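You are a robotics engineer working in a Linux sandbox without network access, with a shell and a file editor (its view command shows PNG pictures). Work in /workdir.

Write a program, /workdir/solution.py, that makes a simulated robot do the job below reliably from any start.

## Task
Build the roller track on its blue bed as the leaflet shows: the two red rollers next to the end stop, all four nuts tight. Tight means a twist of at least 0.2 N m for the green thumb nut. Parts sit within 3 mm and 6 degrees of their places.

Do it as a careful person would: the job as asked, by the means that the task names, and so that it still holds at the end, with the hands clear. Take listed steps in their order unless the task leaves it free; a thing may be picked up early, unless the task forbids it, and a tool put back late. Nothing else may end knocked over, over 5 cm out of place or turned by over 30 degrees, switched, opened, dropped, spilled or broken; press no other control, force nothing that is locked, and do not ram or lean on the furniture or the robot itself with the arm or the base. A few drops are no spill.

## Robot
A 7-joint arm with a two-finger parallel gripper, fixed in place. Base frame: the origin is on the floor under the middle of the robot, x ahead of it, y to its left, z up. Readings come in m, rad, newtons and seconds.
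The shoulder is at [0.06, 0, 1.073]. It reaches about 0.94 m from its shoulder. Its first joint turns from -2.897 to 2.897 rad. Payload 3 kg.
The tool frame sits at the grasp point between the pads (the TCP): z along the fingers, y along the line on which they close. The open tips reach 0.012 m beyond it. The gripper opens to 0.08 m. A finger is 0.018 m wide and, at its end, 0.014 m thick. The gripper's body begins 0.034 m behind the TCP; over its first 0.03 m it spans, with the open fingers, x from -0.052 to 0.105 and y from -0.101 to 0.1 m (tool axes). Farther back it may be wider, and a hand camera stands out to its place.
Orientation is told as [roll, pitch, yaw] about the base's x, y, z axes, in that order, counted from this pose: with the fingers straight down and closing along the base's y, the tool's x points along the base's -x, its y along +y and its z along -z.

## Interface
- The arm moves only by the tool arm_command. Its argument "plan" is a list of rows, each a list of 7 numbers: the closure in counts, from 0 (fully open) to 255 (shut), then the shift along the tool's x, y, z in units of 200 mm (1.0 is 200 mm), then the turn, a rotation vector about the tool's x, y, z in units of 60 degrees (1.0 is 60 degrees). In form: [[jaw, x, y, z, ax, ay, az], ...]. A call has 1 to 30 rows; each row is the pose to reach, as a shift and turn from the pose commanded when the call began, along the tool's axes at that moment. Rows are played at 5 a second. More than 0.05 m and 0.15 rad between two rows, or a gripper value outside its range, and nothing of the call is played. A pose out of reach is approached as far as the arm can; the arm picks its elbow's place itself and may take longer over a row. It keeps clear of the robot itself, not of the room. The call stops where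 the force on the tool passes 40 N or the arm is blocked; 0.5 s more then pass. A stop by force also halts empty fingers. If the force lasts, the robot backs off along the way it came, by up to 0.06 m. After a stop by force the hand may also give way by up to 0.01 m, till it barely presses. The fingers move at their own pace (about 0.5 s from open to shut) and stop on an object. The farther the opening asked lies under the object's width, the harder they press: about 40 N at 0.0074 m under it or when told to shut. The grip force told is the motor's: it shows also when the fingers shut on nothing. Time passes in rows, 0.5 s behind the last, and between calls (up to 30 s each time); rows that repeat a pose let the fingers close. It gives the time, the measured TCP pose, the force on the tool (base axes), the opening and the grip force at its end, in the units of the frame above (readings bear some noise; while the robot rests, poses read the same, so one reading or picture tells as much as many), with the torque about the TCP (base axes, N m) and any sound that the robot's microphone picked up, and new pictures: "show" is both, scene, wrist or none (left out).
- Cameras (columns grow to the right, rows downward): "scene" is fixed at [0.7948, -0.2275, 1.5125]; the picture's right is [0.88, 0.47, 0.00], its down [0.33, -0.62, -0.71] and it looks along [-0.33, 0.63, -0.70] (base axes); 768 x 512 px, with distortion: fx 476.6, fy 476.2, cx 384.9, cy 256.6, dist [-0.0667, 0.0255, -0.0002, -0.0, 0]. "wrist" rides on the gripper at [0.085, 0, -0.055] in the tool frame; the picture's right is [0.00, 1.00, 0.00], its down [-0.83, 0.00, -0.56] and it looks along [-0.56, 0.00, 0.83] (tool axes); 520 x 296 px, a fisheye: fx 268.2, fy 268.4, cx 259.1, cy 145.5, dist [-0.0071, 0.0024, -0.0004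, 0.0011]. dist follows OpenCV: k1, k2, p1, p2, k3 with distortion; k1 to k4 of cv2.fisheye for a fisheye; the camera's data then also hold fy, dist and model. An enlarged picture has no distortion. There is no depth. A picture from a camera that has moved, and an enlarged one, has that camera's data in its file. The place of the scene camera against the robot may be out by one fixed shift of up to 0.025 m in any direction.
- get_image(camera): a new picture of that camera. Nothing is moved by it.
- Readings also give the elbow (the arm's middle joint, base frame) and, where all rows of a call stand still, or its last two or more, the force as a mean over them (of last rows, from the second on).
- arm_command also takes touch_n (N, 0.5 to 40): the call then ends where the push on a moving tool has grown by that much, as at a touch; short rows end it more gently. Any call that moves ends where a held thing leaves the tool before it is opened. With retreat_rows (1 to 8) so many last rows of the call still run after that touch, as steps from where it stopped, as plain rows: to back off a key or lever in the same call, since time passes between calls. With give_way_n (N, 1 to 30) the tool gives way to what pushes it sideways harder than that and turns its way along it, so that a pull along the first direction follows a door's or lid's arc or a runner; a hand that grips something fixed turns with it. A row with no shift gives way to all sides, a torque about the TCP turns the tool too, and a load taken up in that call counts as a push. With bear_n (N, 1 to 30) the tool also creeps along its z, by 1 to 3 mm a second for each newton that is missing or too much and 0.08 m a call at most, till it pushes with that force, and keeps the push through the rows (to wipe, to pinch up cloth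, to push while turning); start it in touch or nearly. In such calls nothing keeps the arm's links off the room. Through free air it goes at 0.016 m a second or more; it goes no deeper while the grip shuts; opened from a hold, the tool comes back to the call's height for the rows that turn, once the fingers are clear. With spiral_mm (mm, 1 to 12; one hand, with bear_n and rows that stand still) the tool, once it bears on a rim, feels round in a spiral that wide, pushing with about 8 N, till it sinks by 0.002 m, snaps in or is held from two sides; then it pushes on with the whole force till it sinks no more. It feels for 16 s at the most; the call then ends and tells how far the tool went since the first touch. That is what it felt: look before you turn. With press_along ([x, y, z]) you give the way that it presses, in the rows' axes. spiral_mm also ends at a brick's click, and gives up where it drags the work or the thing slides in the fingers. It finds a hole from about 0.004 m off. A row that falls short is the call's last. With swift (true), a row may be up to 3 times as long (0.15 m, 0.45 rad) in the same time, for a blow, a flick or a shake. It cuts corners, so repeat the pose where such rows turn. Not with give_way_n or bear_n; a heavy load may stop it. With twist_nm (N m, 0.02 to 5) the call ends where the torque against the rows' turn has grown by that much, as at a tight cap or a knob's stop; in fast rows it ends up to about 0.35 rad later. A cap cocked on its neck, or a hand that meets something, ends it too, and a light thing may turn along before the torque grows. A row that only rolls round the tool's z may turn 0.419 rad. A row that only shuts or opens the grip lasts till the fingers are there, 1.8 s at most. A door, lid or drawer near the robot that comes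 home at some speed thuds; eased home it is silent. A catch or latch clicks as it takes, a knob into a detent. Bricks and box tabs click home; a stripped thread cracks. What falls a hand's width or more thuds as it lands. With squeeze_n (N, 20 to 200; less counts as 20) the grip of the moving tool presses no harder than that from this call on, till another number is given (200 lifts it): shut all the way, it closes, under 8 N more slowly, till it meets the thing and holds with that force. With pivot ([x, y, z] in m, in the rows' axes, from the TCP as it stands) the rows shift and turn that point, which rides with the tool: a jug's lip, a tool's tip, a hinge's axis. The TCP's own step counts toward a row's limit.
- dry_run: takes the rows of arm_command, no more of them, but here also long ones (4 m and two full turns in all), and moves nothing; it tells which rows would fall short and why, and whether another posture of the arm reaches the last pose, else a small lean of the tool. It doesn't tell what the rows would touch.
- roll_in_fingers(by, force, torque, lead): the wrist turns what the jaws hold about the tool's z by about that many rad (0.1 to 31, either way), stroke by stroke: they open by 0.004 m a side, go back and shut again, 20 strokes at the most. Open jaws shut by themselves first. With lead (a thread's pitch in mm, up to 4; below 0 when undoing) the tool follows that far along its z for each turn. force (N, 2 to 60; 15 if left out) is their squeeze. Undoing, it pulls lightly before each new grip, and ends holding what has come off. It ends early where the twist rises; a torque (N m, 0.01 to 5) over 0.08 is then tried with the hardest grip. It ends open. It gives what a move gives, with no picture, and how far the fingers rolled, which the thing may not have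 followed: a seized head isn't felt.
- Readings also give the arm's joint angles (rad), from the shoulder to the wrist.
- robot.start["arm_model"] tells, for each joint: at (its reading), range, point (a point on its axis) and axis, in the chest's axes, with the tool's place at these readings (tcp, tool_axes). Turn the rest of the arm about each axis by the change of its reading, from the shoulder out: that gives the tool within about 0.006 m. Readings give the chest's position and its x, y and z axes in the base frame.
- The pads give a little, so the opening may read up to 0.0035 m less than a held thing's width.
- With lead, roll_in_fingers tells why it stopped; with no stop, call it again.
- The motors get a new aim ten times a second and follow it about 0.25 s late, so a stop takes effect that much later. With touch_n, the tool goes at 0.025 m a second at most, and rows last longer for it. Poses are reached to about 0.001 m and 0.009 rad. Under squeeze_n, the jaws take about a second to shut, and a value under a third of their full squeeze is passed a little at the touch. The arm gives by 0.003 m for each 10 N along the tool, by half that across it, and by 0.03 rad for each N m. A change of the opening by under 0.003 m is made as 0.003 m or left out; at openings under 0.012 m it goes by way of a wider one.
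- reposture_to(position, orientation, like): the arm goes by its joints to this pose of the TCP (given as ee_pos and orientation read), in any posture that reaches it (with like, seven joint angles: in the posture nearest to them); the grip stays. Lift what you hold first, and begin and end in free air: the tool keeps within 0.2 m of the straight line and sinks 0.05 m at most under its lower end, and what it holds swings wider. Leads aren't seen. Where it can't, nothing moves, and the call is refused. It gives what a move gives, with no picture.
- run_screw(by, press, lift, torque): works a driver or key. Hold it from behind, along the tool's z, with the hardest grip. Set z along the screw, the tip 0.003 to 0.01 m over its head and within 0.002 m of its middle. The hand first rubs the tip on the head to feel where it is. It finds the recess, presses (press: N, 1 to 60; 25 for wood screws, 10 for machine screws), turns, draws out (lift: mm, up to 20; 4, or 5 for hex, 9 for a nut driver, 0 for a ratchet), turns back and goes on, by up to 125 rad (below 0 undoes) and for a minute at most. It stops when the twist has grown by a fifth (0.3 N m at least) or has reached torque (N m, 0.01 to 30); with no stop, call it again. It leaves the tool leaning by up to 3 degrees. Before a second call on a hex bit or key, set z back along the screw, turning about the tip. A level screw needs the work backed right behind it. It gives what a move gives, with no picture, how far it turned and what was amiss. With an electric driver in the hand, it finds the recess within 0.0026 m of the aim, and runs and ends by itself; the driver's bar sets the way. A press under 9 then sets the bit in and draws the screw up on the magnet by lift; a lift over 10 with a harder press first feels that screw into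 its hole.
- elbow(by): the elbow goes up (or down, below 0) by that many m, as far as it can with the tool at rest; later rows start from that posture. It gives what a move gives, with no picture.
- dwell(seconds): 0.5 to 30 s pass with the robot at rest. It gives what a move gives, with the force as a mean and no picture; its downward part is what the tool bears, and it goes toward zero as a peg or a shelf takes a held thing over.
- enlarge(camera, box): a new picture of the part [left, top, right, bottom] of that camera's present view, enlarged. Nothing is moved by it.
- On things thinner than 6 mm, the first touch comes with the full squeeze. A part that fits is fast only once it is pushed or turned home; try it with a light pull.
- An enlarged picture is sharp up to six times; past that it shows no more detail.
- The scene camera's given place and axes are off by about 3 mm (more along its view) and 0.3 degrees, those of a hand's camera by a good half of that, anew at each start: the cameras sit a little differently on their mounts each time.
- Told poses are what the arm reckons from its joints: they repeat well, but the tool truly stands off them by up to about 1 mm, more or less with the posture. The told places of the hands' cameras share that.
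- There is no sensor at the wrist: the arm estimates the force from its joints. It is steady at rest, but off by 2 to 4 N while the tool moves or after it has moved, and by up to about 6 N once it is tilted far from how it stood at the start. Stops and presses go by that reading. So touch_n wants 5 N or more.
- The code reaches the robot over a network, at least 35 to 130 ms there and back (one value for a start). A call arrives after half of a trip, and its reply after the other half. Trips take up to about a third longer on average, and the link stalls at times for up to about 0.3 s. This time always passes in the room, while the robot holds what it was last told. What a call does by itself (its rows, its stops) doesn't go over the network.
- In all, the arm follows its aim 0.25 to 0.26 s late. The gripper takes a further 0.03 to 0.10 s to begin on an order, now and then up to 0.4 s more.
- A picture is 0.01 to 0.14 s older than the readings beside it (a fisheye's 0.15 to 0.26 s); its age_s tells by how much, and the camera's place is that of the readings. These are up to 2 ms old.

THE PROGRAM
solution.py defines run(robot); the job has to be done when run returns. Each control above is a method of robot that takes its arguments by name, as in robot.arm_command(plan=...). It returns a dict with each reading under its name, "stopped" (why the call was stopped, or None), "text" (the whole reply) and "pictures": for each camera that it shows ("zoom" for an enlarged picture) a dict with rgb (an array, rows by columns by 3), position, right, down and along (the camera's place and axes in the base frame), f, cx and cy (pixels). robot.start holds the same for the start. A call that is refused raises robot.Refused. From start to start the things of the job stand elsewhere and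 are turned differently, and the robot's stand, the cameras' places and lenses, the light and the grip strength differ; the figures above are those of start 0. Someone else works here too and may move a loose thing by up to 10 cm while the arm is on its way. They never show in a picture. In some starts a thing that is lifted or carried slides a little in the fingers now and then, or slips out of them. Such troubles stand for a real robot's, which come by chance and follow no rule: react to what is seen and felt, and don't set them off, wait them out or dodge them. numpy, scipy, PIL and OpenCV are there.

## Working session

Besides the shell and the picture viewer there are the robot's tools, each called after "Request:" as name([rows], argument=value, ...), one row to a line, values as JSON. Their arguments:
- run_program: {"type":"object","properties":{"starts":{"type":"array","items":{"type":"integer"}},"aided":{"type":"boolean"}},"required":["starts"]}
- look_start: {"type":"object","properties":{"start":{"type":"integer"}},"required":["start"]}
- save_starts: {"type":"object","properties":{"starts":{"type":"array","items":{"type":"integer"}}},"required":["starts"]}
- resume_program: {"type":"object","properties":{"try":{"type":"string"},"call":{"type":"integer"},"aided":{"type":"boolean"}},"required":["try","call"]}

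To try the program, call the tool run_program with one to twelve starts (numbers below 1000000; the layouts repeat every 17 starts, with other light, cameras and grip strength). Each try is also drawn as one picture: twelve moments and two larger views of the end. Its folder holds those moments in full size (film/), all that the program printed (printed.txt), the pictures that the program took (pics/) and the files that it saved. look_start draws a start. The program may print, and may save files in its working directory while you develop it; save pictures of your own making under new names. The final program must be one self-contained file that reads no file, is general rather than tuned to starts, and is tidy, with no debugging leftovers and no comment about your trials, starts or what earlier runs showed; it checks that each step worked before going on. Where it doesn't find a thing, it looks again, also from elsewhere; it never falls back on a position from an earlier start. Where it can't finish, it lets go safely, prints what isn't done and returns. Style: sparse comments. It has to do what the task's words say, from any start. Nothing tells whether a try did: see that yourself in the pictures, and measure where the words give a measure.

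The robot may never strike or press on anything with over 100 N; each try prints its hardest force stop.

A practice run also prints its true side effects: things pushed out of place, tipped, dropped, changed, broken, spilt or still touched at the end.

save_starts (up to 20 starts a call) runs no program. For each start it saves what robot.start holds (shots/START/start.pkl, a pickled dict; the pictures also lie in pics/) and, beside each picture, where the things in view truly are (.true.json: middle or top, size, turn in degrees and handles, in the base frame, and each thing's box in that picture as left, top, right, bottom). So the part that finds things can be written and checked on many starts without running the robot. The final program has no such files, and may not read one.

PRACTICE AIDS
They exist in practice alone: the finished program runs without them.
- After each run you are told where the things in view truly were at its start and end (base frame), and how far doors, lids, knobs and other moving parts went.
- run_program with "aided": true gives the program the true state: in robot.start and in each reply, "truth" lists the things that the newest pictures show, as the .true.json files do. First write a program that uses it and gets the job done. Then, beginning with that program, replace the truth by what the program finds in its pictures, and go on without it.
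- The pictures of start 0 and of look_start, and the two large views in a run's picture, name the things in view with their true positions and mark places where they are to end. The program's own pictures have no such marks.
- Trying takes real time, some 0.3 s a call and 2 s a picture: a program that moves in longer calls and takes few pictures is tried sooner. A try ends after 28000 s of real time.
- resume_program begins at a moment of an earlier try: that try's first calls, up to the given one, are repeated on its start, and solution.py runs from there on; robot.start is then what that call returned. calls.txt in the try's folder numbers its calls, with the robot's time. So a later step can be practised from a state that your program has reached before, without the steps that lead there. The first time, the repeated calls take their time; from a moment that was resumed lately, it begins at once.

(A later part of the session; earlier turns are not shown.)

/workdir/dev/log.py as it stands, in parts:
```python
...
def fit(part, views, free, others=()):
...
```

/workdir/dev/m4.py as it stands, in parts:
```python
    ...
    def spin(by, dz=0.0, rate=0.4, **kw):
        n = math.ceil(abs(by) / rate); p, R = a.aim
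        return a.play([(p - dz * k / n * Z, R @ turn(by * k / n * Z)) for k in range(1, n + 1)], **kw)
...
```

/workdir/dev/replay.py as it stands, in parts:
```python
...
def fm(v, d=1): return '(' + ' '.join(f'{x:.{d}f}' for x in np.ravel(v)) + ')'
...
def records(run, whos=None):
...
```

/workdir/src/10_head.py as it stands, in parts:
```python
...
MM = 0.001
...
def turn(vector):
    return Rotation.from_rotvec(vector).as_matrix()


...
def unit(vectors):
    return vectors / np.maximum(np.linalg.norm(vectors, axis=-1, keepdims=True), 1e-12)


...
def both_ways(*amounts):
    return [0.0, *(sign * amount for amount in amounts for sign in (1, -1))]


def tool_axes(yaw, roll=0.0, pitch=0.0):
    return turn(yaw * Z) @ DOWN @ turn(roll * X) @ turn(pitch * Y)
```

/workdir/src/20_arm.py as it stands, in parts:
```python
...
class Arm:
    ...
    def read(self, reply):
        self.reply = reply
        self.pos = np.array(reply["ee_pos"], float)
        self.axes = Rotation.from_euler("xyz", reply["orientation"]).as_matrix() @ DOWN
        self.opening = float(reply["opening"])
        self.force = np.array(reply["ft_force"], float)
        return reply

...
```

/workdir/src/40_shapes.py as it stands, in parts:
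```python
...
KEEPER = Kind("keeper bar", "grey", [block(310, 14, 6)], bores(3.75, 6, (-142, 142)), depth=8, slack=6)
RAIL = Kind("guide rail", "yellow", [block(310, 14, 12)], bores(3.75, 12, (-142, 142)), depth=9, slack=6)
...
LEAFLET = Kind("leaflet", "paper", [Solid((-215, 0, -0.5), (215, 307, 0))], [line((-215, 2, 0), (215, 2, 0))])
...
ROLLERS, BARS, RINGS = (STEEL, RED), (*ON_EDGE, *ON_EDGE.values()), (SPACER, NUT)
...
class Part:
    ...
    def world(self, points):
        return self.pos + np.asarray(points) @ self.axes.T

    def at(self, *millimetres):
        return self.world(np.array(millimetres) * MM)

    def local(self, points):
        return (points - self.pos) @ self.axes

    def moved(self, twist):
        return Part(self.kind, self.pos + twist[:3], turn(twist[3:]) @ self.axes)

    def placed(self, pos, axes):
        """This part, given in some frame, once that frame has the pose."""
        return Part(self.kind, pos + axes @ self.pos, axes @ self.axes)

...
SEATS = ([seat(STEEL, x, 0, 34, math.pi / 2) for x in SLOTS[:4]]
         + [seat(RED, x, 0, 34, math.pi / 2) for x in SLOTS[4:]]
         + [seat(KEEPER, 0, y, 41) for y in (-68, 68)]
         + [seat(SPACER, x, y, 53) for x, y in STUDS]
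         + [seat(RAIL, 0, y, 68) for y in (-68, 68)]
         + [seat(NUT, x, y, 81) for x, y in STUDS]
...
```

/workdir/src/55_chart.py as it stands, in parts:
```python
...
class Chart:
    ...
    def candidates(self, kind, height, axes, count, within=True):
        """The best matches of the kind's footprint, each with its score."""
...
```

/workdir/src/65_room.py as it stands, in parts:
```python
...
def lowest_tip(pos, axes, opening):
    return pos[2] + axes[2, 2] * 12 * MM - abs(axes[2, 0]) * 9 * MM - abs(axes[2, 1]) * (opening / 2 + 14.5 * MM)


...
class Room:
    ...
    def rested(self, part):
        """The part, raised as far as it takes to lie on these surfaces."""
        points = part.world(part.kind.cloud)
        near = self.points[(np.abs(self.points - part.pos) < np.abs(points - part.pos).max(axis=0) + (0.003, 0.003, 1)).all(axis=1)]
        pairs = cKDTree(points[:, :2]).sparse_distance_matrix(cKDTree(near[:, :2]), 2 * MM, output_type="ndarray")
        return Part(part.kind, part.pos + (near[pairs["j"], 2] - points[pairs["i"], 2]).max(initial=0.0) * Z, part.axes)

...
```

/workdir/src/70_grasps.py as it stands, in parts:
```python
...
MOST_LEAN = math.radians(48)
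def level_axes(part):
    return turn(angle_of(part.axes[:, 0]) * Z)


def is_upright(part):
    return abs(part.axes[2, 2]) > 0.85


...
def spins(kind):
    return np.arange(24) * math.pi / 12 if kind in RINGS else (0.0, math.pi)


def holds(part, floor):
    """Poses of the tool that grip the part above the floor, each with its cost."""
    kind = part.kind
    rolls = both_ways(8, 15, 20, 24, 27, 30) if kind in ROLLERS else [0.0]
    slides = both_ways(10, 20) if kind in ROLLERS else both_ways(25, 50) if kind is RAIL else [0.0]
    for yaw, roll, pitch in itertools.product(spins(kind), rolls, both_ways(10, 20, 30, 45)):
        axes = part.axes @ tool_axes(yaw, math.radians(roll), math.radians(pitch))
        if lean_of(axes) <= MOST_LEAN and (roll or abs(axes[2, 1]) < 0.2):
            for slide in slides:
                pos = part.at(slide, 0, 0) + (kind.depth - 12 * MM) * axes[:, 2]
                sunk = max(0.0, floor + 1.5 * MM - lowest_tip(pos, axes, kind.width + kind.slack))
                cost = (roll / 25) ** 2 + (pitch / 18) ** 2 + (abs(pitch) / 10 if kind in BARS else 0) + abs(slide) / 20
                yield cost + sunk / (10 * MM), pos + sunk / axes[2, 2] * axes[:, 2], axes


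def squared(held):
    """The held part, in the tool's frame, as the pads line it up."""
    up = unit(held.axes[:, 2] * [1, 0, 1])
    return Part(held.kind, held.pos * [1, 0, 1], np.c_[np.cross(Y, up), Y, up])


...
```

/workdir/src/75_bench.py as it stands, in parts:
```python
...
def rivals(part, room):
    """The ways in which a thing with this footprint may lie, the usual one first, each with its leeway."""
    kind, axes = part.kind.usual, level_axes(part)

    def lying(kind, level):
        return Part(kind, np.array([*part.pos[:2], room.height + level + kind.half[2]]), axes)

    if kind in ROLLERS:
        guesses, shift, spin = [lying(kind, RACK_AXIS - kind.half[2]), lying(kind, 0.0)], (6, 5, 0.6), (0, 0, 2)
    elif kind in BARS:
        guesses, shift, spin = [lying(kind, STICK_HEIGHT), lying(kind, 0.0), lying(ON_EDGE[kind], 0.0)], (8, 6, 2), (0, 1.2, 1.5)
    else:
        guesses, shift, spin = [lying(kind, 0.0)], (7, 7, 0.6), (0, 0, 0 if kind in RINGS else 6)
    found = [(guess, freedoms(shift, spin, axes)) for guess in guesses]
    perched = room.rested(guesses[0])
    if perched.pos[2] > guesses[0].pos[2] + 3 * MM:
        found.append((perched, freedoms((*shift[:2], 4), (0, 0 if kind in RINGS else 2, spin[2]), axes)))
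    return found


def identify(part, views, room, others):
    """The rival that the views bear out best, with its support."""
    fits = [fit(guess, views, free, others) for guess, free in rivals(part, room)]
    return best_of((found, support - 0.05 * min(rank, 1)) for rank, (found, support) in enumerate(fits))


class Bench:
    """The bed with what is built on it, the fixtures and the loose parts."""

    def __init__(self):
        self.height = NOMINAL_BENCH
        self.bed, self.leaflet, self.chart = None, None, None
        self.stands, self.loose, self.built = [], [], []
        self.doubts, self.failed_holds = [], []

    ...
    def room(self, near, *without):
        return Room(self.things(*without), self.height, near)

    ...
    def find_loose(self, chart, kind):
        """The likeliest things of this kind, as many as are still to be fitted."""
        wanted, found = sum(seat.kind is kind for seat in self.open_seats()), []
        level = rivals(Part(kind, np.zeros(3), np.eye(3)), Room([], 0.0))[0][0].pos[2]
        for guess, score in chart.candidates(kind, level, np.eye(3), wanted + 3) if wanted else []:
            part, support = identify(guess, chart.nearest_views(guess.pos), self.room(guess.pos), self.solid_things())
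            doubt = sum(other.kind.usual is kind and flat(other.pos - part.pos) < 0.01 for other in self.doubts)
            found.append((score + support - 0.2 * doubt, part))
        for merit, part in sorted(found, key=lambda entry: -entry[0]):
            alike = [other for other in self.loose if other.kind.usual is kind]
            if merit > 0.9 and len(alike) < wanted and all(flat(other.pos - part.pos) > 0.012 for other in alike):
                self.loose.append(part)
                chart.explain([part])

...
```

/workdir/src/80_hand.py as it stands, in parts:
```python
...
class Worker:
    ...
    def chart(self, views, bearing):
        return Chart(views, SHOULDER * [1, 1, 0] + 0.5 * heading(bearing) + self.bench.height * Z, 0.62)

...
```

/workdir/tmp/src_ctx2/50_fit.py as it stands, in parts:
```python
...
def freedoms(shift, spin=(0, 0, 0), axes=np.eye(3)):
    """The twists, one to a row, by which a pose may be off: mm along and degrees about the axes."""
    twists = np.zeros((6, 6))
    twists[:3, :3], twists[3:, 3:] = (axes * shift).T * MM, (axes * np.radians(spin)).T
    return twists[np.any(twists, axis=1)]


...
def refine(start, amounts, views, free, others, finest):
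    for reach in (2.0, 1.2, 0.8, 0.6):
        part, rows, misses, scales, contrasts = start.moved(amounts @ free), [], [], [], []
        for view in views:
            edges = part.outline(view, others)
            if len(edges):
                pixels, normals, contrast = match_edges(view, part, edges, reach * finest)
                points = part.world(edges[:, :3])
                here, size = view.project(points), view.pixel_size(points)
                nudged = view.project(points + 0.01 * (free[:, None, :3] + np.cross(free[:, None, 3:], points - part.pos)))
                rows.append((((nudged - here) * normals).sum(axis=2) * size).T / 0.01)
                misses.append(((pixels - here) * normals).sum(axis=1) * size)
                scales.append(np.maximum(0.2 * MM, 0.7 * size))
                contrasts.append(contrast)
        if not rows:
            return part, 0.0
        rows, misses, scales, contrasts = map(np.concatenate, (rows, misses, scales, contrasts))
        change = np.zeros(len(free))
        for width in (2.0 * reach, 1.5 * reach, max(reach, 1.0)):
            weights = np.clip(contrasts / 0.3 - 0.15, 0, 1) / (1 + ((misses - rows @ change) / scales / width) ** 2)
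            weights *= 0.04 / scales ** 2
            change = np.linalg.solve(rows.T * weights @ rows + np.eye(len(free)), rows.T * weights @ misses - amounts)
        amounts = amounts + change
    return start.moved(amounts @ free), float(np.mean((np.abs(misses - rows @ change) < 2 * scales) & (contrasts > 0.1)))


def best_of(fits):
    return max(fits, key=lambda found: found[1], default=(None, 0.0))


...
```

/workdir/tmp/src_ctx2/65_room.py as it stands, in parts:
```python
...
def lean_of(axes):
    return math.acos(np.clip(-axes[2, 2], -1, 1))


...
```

View /workdir/tmp/a.png

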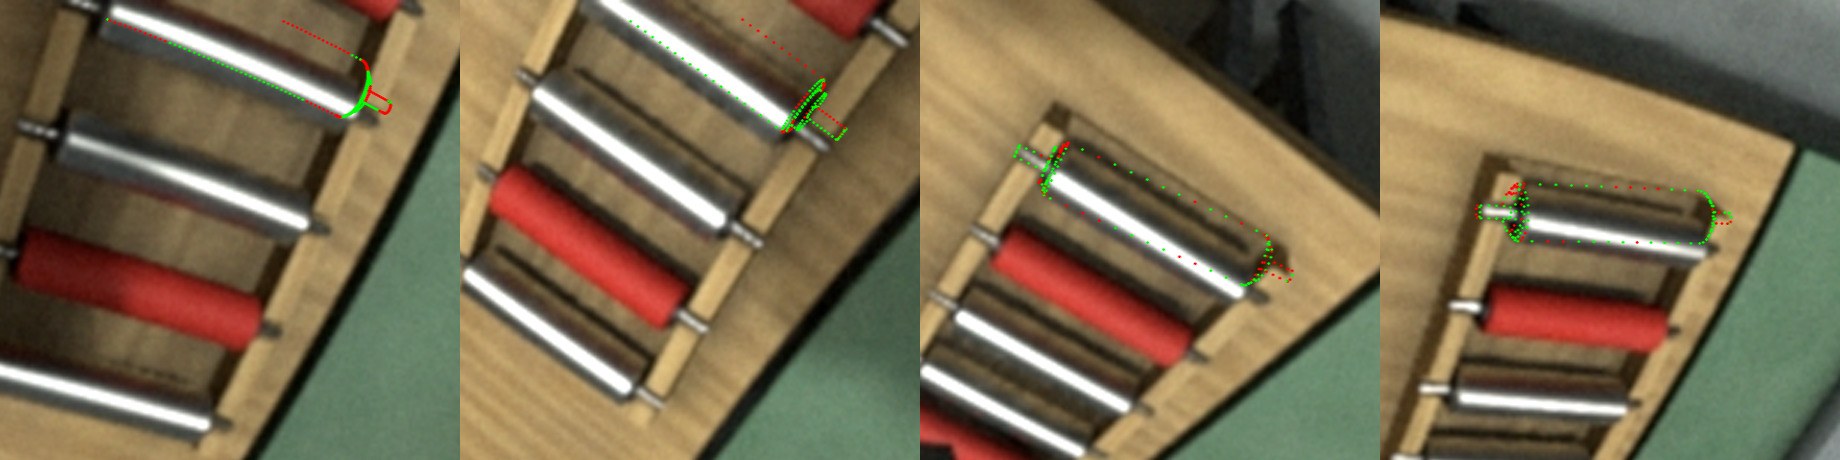

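```bash
cd /workdir; awk '$1>=435 && $1<=447 || $1>=486 && $1<=505' runs/021_start366/moves.txt | grep -v '^##' | cut -c1-200; grep -n "torque grew" runs/021_start366/moves.txt | cut -c1-220
```

```text
435 t898 arm_7 touch_n=6 p(345.7 525.3 835.6) o(0.0 9.8 137.6) F(-0.1 -0.4 1.3) T(0.14 0.06 -0.04) op24.8/30 row 5: TOUCH 
436 t900 arm_3  p(345.7 525.3 835.6) o(0.0 9.8 137.6) F(0.2 0.0 -0.1) T(0.13 0.12 -0.01) op31.8/0  
437 t901 arm_6 touch_n=15 p(345.7 525.5 853.7) o(0.0 9.8 137.6) F(-0.4 1.0 -3.7) T(-0.11 -0.03 -0.12) op31.8/0  
438 t902 arm_3  p(345.7 525.6 853.7) o(0.0 9.8 137.6) F(-0.3 1.0 -3.7) T(-0.11 0.02 -0.11) op36.0/0  
439 t907 arm_20  p(347.4 524.7 852.3) o(-0.3 0.1 -109.5) F(-0.4 1.0 -1.4) T(-0.08 0.05 -0.15) op36.0/0  
440 t909 arm_7 touch_n=6 p(347.4 524.9 828.9) o(-0.3 0.1 -109.5) F(-0.9 1.8 0.2) T(-0.12 -0.08 -0.06) op36.0/0  
441 t910 arm_3 squeeze_n=32 p(347.3 524.9 828.9) o(-0.3 0.1 -109.5) F(-1.2 2.3 0.3) T(-0.14 -0.10 -0.05) op25.9/30  
442 t913 arm_8 twist_nm=0.28 p(346.8 523.9 828.4) o(-0.1 -0.2 71.9) F(-2.8 -5.5 -1.2) T(0.09 -0.27 -0.05) op25.9/30  
443 t914 arm_5 twist_nm=0.28 p(346.5 524.8 828.1) o(0.0 0.1 -39.3) F(-4.0 -1.7 -0.7) T(-0.11 -0.03 -0.11) op25.9/30  
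444 t916 arm_3  p(347.4 525.1 827.9) o(0.0 0.1 -38.8) F(-2.0 0.6 -1.5) T(-0.06 -0.10 -0.10) op36.0/0  
445 t918 arm_8  p(347.3 525.3 827.8) o(0.0 -0.1 139.6) F(-1.8 1.3 -2.5) T(-0.09 -0.08 -0.08) op36.0/0  
446 t919 arm_5  p(347.0 524.6 827.6) o(-0.2 0.2 -109.3) F(-0.9 -0.1 -2.6) T(0.13 0.00 -0.16) op36.0/0  
447 t921 arm_4  p(347.5 524.3 828.2) o(-0.2 0.3 -109.6) F(-0.3 1.2 -2.7) T(-0.01 0.03 -0.17) op36.0/0  
486 t987 arm_4  p(347.1 524.4 828.4) o(0.1 -0.1 -109.5) F(-0.7 1.0 -2.4) T(-0.02 -0.02 -0.11) op36.0/0  
487 t989 arm_3 squeeze_n=32 p(347.1 524.4 828.4) o(0.1 -0.1 -109.5) F(-1.0 1.1 -2.5) T(-0.02 -0.05 -0.12) op25.5/30  
488 t991 arm_8 twist_nm=0.28 p(347.2 524.7 827.9) o(0.1 0.0 72.2) F(-0.4 -0.3 -1.8) T(0.00 -0.01 -0.17) op25.5/30  
489 t993 arm_5 twist_nm=0.28 p(346.9 524.2 827.9) o(0.1 0.0 -39.0) F(-1.0 1.6 -1.7) T(-0.14 0.02 -0.17) op25.5/30  
490 t994 arm_3  p(346.9 524.2 827.9) o(0.1 0.0 -39.0) F(-0.8 1.8 -1.7) T(-0.12 -0.01 -0.15) op36.4/0  
491 t996 arm_8  p(346.7 524.2 828.3) o(-0.2 0.1 139.5) F(-0.3 1.6 -1.4) T(-0.07 -0.04 -0.11) op36.4/0  
492 t998 arm_5  p(347.0 524.0 827.9) o(0.1 0.2 -109.2) F(-0.4 0.6 -1.5) T(-0.06 0.04 -0.15) op36.4/0  
493 t999 arm_4  p(347.2 524.3 828.6) o(0.0 0.1 -109.7) F(-0.5 0.9 -1.9) T(-0.08 -0.02 -0.20) op36.4/0  
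494 t1001 arm_3 squeeze_n=32 p(347.0 524.3 828.6) o(0.0 0.1 -109.7) F(-1.3 0.9 -2.1) T(-0.06 -0.02 -0.21) op25.5/30  
495 t1004 arm_8 twist_nm=0.28 p(347.0 524.6 828.2) o(0.0 -0.2 106.5) F(-0.6 0.1 -0.8) T(-0.07 -0.04 -0.37) op25.2/30 row 7: the torque grew by the amount asked 
496 t1005 arm_3  p(347.0 524.6 828.2) o(0.0 -0.2 106.6) F(-1.2 0.1 -1.2) T(0.09 -0.15 -0.20) op36.0/0  
497 t1007 arm_7  p(347.1 524.6 828.2) o(0.2 0.2 -109.0) F(0.9 0.1 -2.7) T(0.00 0.13 -0.08) op36.0/0  
498 t1008 arm_4  p(346.9 524.7 829.0) o(0.1 0.1 -109.5) F(0.6 0.8 -2.5) T(-0.06 0.10 -0.10) op36.0/0  
499 t1010 arm_3 squeeze_n=32 p(347.1 524.7 829.0) o(0.4 0.1 -109.5) F(1.2 0.0 -1.9) T(-0.27 -0.16 -0.05) op24.8/30  
500 t1011 arm_16 twist_nm=0.28 p(347.1 524.7 829.1) o(0.5 0.0 -112.2) F(-0.2 -1.0 -1.9) T(-0.05 -0.16 -0.20) op25.2/30 row 3: the torque grew by the amount asked 
501 t1012 arm_3  p(347.1 524.7 829.0) o(0.5 0.0 -112.2) F(-1.5 0.8 -1.8) T(-0.01 -0.14 -0.06) op36.0/0  
502 t1014 arm_7 touch_n=15 p(347.2 524.4 852.2) o(0.5 0.0 -112.2) F(-1.1 1.5 -2.5) T(-0.08 -0.02 -0.19) op36.0/0  
503 t1016 arm_3  p(347.2 524.4 852.2) o(0.5 0.0 -112.2) F(-1.1 1.6 -2.4) T(-0.08 -0.02 -0.19) op79.8/0  
504 t1018 arm_7  p(332.1 487.4 919.9) o(-0.2 0.1 -112.2) F(0.1 0.0 -2.6) T(0.04 0.02 -0.16) op79.8/0  
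482:495 t1004 arm_8 twist_nm=0.28 p(347.0 524.6 828.2) o(0.0 -0.2 106.5) F(-0.6 0.1 -0.8) T(-0.07 -0.04 -0.37) op25.2/30 row 7: the torque grew by the amount asked 
487:500 t1011 arm_16 twist_nm=0.28 p(347.1 524.7 829.1) o(0.5 0.0 -112.2) F(-0.2 -1.0 -1.9) T(-0.05 -0.16 -0.20) op25.2/30 row 3: the torque grew by the amount asked 
570:580 t1154 arm_8 twist_nm=0.28 p(439.0 624.8 828.9) o(0.0 -0.3 93.6) F(-2.1 -2.1 -1.0) T(-0.03 -0.30 -0.21) op25.2/30 row 8: the torque grew by the amount asked 
576:586 t1163 arm_16 twist_nm=0.28 p(439.0 624.3 829.3) o(0.0 -0.1 -116.5) F(-0.3 1.9 -2.2) T(-0.20 -0.10 -0.27) op24.8/30 row 4: the torque grew by the amount asked 
659:666 t1305 arm_8 twist_nm=0.28 p(555.9 332.2 827.8) o(0.0 -0.4 72.2) F(-2.1 -0.9 -0.7) T(-0.14 -0.40 -0.10) op25.2/30 row 8: the torque grew by the amount asked 
667:674 t1320 arm_16 twist_nm=0.28 p(556.8 332.4 828.6) o(-0.1 0.0 -154.6) F(-2.4 1.2 -2.1) T(-0.39 -0.32 -0.19) op25.2/30 row 12: the torque grew by the amount asked 
760:764 t1472 arm_8 twist_nm=0.28 p(648.4 432.6 828.5) o(-0.1 -0.3 70.6) F(-1.2 -1.6 -2.9) T(0.22 0.13 -0.08) op25.5/30 row 8: the torque grew by the amount asked 
766:770 t1481 arm_16 twist_nm=0.28 p(648.1 432.5 828.7) o(0.1 0.0 -135.6) F(-0.2 1.0 -2.5) T(0.04 0.18 -0.12) op25.2/30 row 2: the torque grew by the amount asked 
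```

View /workdir/runs/021_start366/film.png

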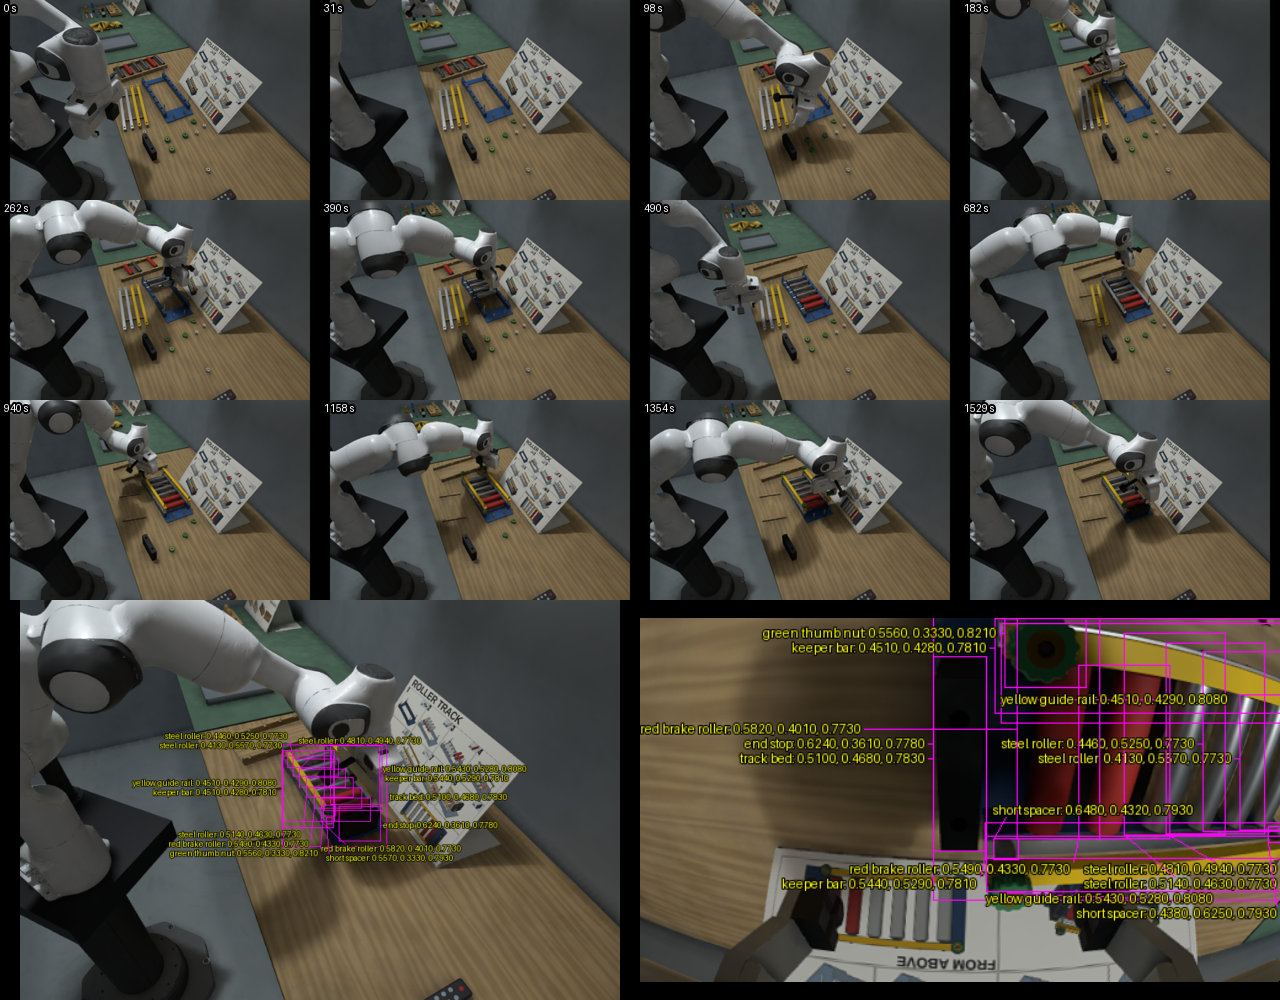

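```bash
cd /workdir; cp -r src tmp/src_ctx3; cat > tmp/t11.py <<'EOF'
exec(open('/workdir/dev/replay.py').read())
# seat check on filled seats (is_seated views) and on empty seats (locate_bed views)
def check(views, bed, seat, built, extra):
    target = seat.placed(bed.pos, bed.axes)
    B = [s.placed(bed.pos, bed.axes) for s in built]
    bed2, qb = fit(bed, views, freedoms((3, 3, 1), (0.1, 0.1, 0.8)), B + [target] + extra)
    target = seat.placed(bed2.pos, bed2.axes); B = [s.placed(bed2.pos, bed2.axes) for s in built]
    ring = seat.kind in RINGS
    part, q = fit(target, views, freedoms((1, 1, 4), (0, 0 if ring else 1.5, 0 if ring else 0.5), target.axes), [bed2] + B + extra)
    ends = np.array([(side * seat.kind.extent[0], 0, 0) for side in (-1, 1)])
    d = target.local(part.world(ends)) - ends
    return f"qb{qb:.2f} db{fm((bed2.pos-bed.pos)*1e3)} q{q:.2f} z{fm(d[:,2]*1e3)} h{np.linalg.norm(d[:,:2],axis=1).max()*1e3:.1f}"
for run in sys.argv[1:]:
    built = []; last = None
    for r in records(run, ('locate_bed', 'is_seated')):
        if r['who'] == 'locate_bed': last = r; continue
        bed = last['res']
        seat = min((s for s in SEATS if s.kind is r['part'].kind), key=lambda s: np.linalg.norm(bed.world(s.pos) - r['part'].pos))
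        built = [s for s in built if s is not seat]
        print(r['call'], seat.kind.name[:6], 'FULL', check(r['views'], bed, seat, built, []), '| EMPTY', check(last['views'], bed, seat, built, last['others'][-1:]), flush=True)
        built.append(seat)
EOF
python3 tmp/t11.py 021_start366 021_start371 & python3 tmp/t11.py 021_start359 021_start364 > tmp/o2.txt; wait; grep keeper tmp/o2.txt
```

```text
75 steel  FULL qb0.98 db(0.0 -0.2 0.2) q0.95 z(-0.5 0.6) h0.8 | EMPTY qb0.93 db(0.0 0.1 -0.3) q0.23 z(-8.7 -9.4) h0.4
99 steel  FULL qb0.99 db(0.6 0.5 0.7) q0.95 z(0.4 -1.1) h0.3 | EMPTY qb0.94 db(-0.0 0.0 -0.0) q0.29 z(9.5 6.7) h1.6
123 steel  FULL qb0.98 db(0.1 -0.1 0.6) q0.93 z(0.3 -1.4) h0.4 | EMPTY qb0.93 db(-0.0 0.0 -0.0) q0.26 z(-9.8 -13.8) h1.7
169 steel  FULL qb0.99 db(0.0 0.6 0.3) q0.95 z(0.3 -1.3) h0.6 | EMPTY qb0.85 db(-0.1 0.0 -0.0) q0.31 z(-1.1 1.8) h3.1
193 red ro FULL qb0.93 db(-0.6 -0.3 -0.2) q0.91 z(0.2 -2.3) h0.7 | EMPTY qb0.89 db(0.0 -0.1 -0.1) q0.28 z(10.1 6.4) h1.5
218 red ro FULL qb0.99 db(-0.1 -0.3 0.1) q0.91 z(0.4 -1.3) h0.5 | EMPTY qb0.92 db(0.0 -0.0 -0.0) q0.28 z(-3.0 -2.4) h1.2
244 keeper FULL qb0.91 db(0.5 0.0 -0.2) q0.99 z(0.2 -0.8) h1.0 | EMPTY qb0.90 db(-0.1 -0.0 0.2) q0.89 z(-5.8 -5.1) h0.3
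270 keeper FULL qb0.94 db(0.5 0.3 -0.4) q0.98 z(0.5 -2.2) h0.6 | EMPTY qb0.89 db(0.0 0.1 0.1) q0.86 z(-5.8 -5.0) h0.6
296 spacer FULL qb0.94 db(-0.1 0.1 -0.3) q1.00 z(0.9 0.9) h0.2 | EMPTY qb0.85 db(-0.0 -0.2 -0.1) q0.38 z(-0.9 -0.9) h3.2
320 spacer FULL qb0.94 db(-0.0 0.3 -0.2) q0.96 z(0.9 0.9) h0.5 | EMPTY qb0.92 db(0.0 -0.0 -0.1) q0.35 z(-1.4 -1.4) h0.6
342 spacer FULL qb1.00 db(0.1 0.2 -0.0) q0.97 z(-0.4 -0.4) h0.2 | EMPTY qb0.91 db(-0.0 0.0 0.1) q0.41 z(-6.5 -6.5) h1.3
367 spacer FULL qb0.99 db(0.1 0.2 -0.2) q0.90 z(-0.5 -0.5) h0.4 | EMPTY qb0.91 db(0.0 0.1 -0.1) q0.39 z(0.6 0.6) h0.4
393 guide  FULL qb0.90 db(0.2 0.2 0.2) q0.98 z(-0.3 -1.7) h0.2 | EMPTY qb0.90 db(-0.0 0.1 -0.0) q0.40 z(0.5 -1.0) h1.3
419 guide  FULL qb0.88 db(0.5 -0.1 0.3) q0.99 z(-0.2 -0.2) h0.4 | EMPTY qb0.89 db(-0.0 0.1 -0.0) q0.42 z(-1.4 -3.0) h1.0
505 thumb  FULL qb1.00 db(0.9 0.1 -0.0) q0.74 z(1.8 1.8) h0.6 | EMPTY qb0.95 db(-0.5 -0.5 -0.1) q0.30 z(-3.0 -3.0) h0.9
591 thumb  FULL qb1.00 db(-0.2 0.2 0.0) q0.77 z(0.5 0.5) h0.2 | EMPTY qb1.00 db(-0.6 -0.6 0.1) q0.24 z(0.2 0.2) h0.6
679 thumb  FULL qb0.91 db(0.3 -0.3 -0.1) q0.75 z(1.3 1.3) h0.3 | EMPTY qb0.92 db(-0.0 0.2 -0.2) q0.31 z(-0.2 -0.2) h0.3
775 thumb  FULL qb0.96 db(-0.2 -0.1 0.1) q0.77 z(0.6 0.6) h0.2 | EMPTY qb0.96 db(-0.4 -0.1 -0.1) q0.28 z(-5.5 -5.5) h1.4
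800 end st FULL qb0.99 db(1.2 2.1 -0.1) q0.99 z(-0.9 -0.4) h1.5 | EMPTY qb0.98 db(-0.2 0.1 -0.0) q0.21 z(-4.0 -4.0) h0.6
74 steel  FULL qb0.99 db(-0.1 -0.1 0.0) q0.96 z(-0.2 0.7) h0.5 | EMPTY qb0.95 db(0.0 0.0 -0.1) q0.27 z(-9.0 -8.4) h1.8
98 steel  FULL qb0.98 db(0.0 0.1 0.2) q0.99 z(0.6 -0.6) h0.5 | EMPTY qb0.95 db(-0.0 0.0 -0.0) q0.32 z(10.1 6.1) h1.0
123 steel  FULL qb0.99 db(0.2 0.2 -0.0) q0.95 z(0.5 -0.9) h0.6 | EMPTY qb0.97 db(-0.0 0.0 -0.1) q0.35 z(-1.2 3.0) h3.2
148 steel  FULL qb0.95 db(-0.3 0.8 -1.3) q0.97 z(0.4 -1.2) h0.5 | EMPTY qb0.78 db(-0.0 -0.0 0.0) q0.33 z(-1.3 2.2) h3.1
191 steel  FULL qb0.99 db(-0.1 0.0 0.3) q0.92 z(-1.4 0.5) h0.6 | EMPTY qb0.97 db(0.1 -0.0 -0.1) q0.18 z(-2.9 -1.8) h1.6
216 red ro FULL qb0.98 db(-0.8 0.8 1.3) q0.94 z(0.6 -1.6) h0.5 | EMPTY qb0.80 db(0.0 -0.1 -0.1) q0.30 z(-1.5 1.9) h3.1
240 red ro FULL qb1.00 db(0.2 -0.0 0.1) q0.96 z(-0.7 0.6) h0.5 | EMPTY qb0.95 db(-0.0 -0.0 0.0) q0.21 z(4.5 10.1) h1.0
266 keeper FULL qb0.94 db(0.1 -0.2 -0.2) q0.75 z(3.7 -2.9) h1.9 | EMPTY qb0.94 db(-0.1 -0.0 0.2) q0.90 z(-4.7 -5.3) h0.6
437 keeper FULL qb0.81 db(-1.7 -1.1 0.0) q0.76 z(-1.9 9.0) h0.7 | EMPTY qb0.94 db(-1.2 -1.0 0.3) q0.98 z(-1.6 0.3) h0.9
228 keeper FULL qb0.95 db(0.1 0.1 -0.1) q0.98 z(0.1 -2.0) h0.4 | EMPTY qb0.89 db(-0.1 0.0 0.1) q0.89 z(-5.7 -4.9) h0.4
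255 keeper FULL qb0.95 db(0.0 -0.2 -0.4) q0.97 z(0.3 -4.0) h0.6 | EMPTY qb0.88 db(0.0 0.1 0.0) q0.89 z(-5.3 -4.7) h0.8
225 keeper FULL qb0.93 db(0.5 0.0 -0.4) q0.99 z(0.3 -1.5) h0.7 | EMPTY qb0.89 db(-0.1 -0.0 0.1) q0.91 z(-4.9 -5.1) h0.7
251 keeper FULL qb0.91 db(-0.4 -0.1 -0.1) q0.96 z(-0.3 -3.3) h0.3 | EMPTY qb0.88 db(-0.0 0.0 0.2) q0.86 z(-5.7 -4.8) h0.6
```

```bash
cd /workdir; python3 - <<'EOF'
import re
def sub(f, a, b, n=1):
    s = open('src/' + f).read(); assert s.count(a) >= 1, (f, a); open('src/' + f, 'w').write(s.replace(a, b, n))
sub('20_arm.py', '''        self.force = np.array(reply["ft_force"], float)
''', '''        self.force, self.torque = np.array(reply["ft_force"], float), np.array(reply["ft_torque"], float)
''')
sub('50_fit.py', '''    return start.moved(amounts @ free), float(np.mean((np.abs(misses - rows @ change) < 2 * scales) & (contrasts > 0.1)))''',
'''    matched = (np.abs(misses - rows @ change) < 2 * scales) & (contrasts > 0.1)
    return start.moved(amounts @ free), matched.sum() / max(len(matched), 60)''')
sub('65_room.py', '''        near = self.points[(np.abs(self.points - part.pos) < np.abs(points - part.pos).max(axis=0) + (0.003, 0.003, 1)).all(axis=1)]''',
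'''        reach = np.abs(points - part.pos).max(axis=0) + (0.003, 0.003, 0.08)
        near = self.points[(np.abs(self.points - part.pos) < reach).all(axis=1)]''')
sub('70_grasps.py', '''def holds(part, floor):
    """Poses of the tool that grip the part above the floor, each with its cost."""
    kind = part.kind
    rolls = both_ways(8, 15, 20, 24, 27, 30) if kind in ROLLERS else [0.0]
    slides = both_ways(10, 20) if kind in ROLLERS else both_ways(25, 50) if kind is RAIL else [0.0]
    for yaw, roll, pitch in itertools.product(spins(kind), rolls, both_ways(10, 20, 30, 45)):
        axes = part.axes @ tool_axes(yaw, math.radians(roll), math.radians(pitch))
        if lean_of(axes) <= MOST_LEAN and (roll or abs(axes[2, 1]) < 0.2):
            for slide in slides:
                pos = part.at(slide, 0, 0) + (kind.depth - 12 * MM) * axes[:, 2]
                sunk = max(0.0, floor + 1.5 * MM - lowest_tip(pos, axes, kind.width + kind.slack))
                cost = (roll / 25) ** 2 + (pitch / 18) ** 2 + (abs(pitch) / 10 if kind in BARS else 0) + abs(slide) / 20
                yield cost + sunk / (10 * MM), pos + sunk / axes[2, 2] * axes[:, 2], axes
''', '''def holds(part, floor):
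    """Poses of the tool that grip the part above the floor, each with its cost."""
    kind = part.kind
    ends = (0.0,) if is_upright(part) else (0.0, math.pi)
    rolls = both_ways(8, 15, 20, 24, 27, 30) if kind in ROLLERS else [0.0]
    slides = both_ways(10, 20) if kind in ROLLERS else both_ways(25, 50) if kind is RAIL else [0.0]
    backs = (0, 3, 6) if kind is KEEPER else (0,)
    for end, yaw, roll, pitch in itertools.product(ends, spins(kind), rolls, both_ways(10, 20, 30, 45)):
        axes = part.axes @ turn(end * X) @ tool_axes(yaw, math.radians(roll), math.radians(pitch))
        if lean_of(axes) <= MOST_LEAN and (roll or abs(axes[2, 1]) < 0.2):
            for slide, back in itertools.product(slides, backs):
                pos = part.at(slide, 0, 0) + (kind.depth - (12 + back) * MM) * axes[:, 2]
                sunk = max(0.0, floor + 1.5 * MM - lowest_tip(pos, axes, kind.width + kind.slack))
                cost = (roll / 25) ** 2 + (pitch / 18) ** 2 + abs(pitch) / 10 * (kind in BARS) + abs(slide) / 20 + back / 2
                yield cost + sunk / (10 * MM), pos + sunk / axes[2, 2] * axes[:, 2], axes
''')
sub('70_grasps.py', '''    up = unit(held.axes[:, 2] * [1, 0, 1])
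''', '''    up = unit(held.axes[:, 2] * [1, 0, 1]) * -np.sign(held.axes[2, 2])
''')
sub('75_bench.py', '''    found = [(guess, freedoms(shift, spin, axes)) for guess in guesses]
    perched = room.rested(guesses[0])
    if perched.pos[2] > guesses[0].pos[2] + 3 * MM:
        found.append((perched, freedoms((*shift[:2], 4), (0, 0 if kind in RINGS else 2, spin[2]), axes)))
    return found


def identify(part, views, room, others):
    """The rival that the views bear out best, with its support."""
    fits = [fit(guess, views, free, others) for guess, free in rivals(part, room)]
    return best_of((found, support - 0.05 * min(rank, 1)) for rank, (found, support) in enumerate(fits))
''', '''    found = [(guess, freedoms(shift, spin, axes)) for guess in guesses]
    for raised in (part, room.rested(guesses[0])):
        if all(raised.pos[2] > guess.pos[2] + 3 * MM for guess, _ in found[:len(guesses)]) and is_upright(raised):
            found.append((raised, freedoms((*shift[:2], 3), (0, 0 if kind in RINGS else 2, spin[2]), axes)))
    return found


def toppled(ring, room):
    """The ways in which a ring may lie on its side."""
    pos = np.array([*ring.pos[:2], room.height + ring.kind.half[0]])
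    return [(Part(ring.kind, pos, turn(yaw * Z) @ turn(math.pi / 2 * Y)), freedoms((5, 5, 0), (0, 0, 14)))
            for yaw in np.arange(4) * math.pi / 4]


def identify(part, views, room, others):
    """The rival that the views bear out best, with its support."""
    fits = [fit(guess, views, free, others) for guess, free in rivals(part, room)]
    if part.kind in RINGS and best_of(fits)[1] < 0.9:
        fits += [fit(guess, views, free, others) for guess, free in toppled(part, room)]
    return best_of((found, support - 0.05 * min(rank, 1)) for rank, (found, support) in enumerate(fits))
''')
sub('75_bench.py', '''        for guess, score in chart.candidates(kind, level, np.eye(3), wanted + 3) if wanted else []:''',
'''        within = self.leaflet is None or (chart.places - self.leaflet.pos) @ level_axes(self.leaflet)[:, 1] < 0
        within |= self.leaflet is not None and np.abs(self.leaflet.local(chart.places)[..., 0]) > LEAFLET.half[0]
        for guess, score in chart.candidates(kind, level, np.eye(3), wanted + 3, within) if wanted else []:''')
EOF
grep -n "" src/75_bench.py | sed -n 75,100p
```

```text
75:            guesses += [guess, Part(BED, guess.at(16, 0, 0), guess.axes @ turn(math.pi * Z))]
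76:        bed, support = best_of(fit(guess, chart.views, freedoms((12, 8, 2), (0, 0, 3), guess.axes),
77:                                   [seat.placed(guess.pos, guess.axes) for seat in self.built]) for guess in guesses)
78:        if support > 0.55:
79:            self.bed = bed
80:        return support > 0.55
81:
82:    def find_leaflet(self, chart):
83:        offsets = chart.places - self.bed.pos
84:        behind = (np.linalg.norm(offsets, axis=2) < 0.4) & (offsets @ heading(azimuth(self.bed.pos)) > 0.05)
85:        for guess, score in chart.candidates(LEAFLET, 0.0, turn(math.radians(60) * X), 1, behind):
86:            if score > 0.45:
87:                self.leaflet, _ = fit(guess, chart.views, freedoms((50, 12, 0), (0, 0, 3), level_axes(guess)), [self.bed])
88:
89:    def find_loose(self, chart, kind):
90:        """The likeliest things of this kind, as many as are still to be fitted."""
91:        wanted, found = sum(seat.kind is kind for seat in self.open_seats()), []
92:        level = rivals(Part(kind, np.zeros(3), np.eye(3)), Room([], 0.0))[0][0].pos[2]
93:        within = self.leaflet is None or (chart.places - self.leaflet.pos) @ level_axes(self.leaflet)[:, 1] < 0
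94:        within |= self.leaflet is not None and np.abs(self.leaflet.local(chart.places)[..., 0]) > LEAFLET.half[0]
95:        for guess, score in chart.candidates(kind, level, np.eye(3), wanted + 3, within) if wanted else []:
96:            part, support = identify(guess, chart.nearest_views(guess.pos), self.room(guess.pos), self.solid_things())
97:            doubt = sum(other.kind.usual is kind and flat(other.pos - part.pos) < 0.01 for other in self.doubts)
98:            found.append((score + support - 0.2 * doubt, part))
99:        for merit, part in sorted(found, key=lambda entry: -entry[0]):
100:            alike = [other for other in self.loose if other.kind.usual is kind]
```

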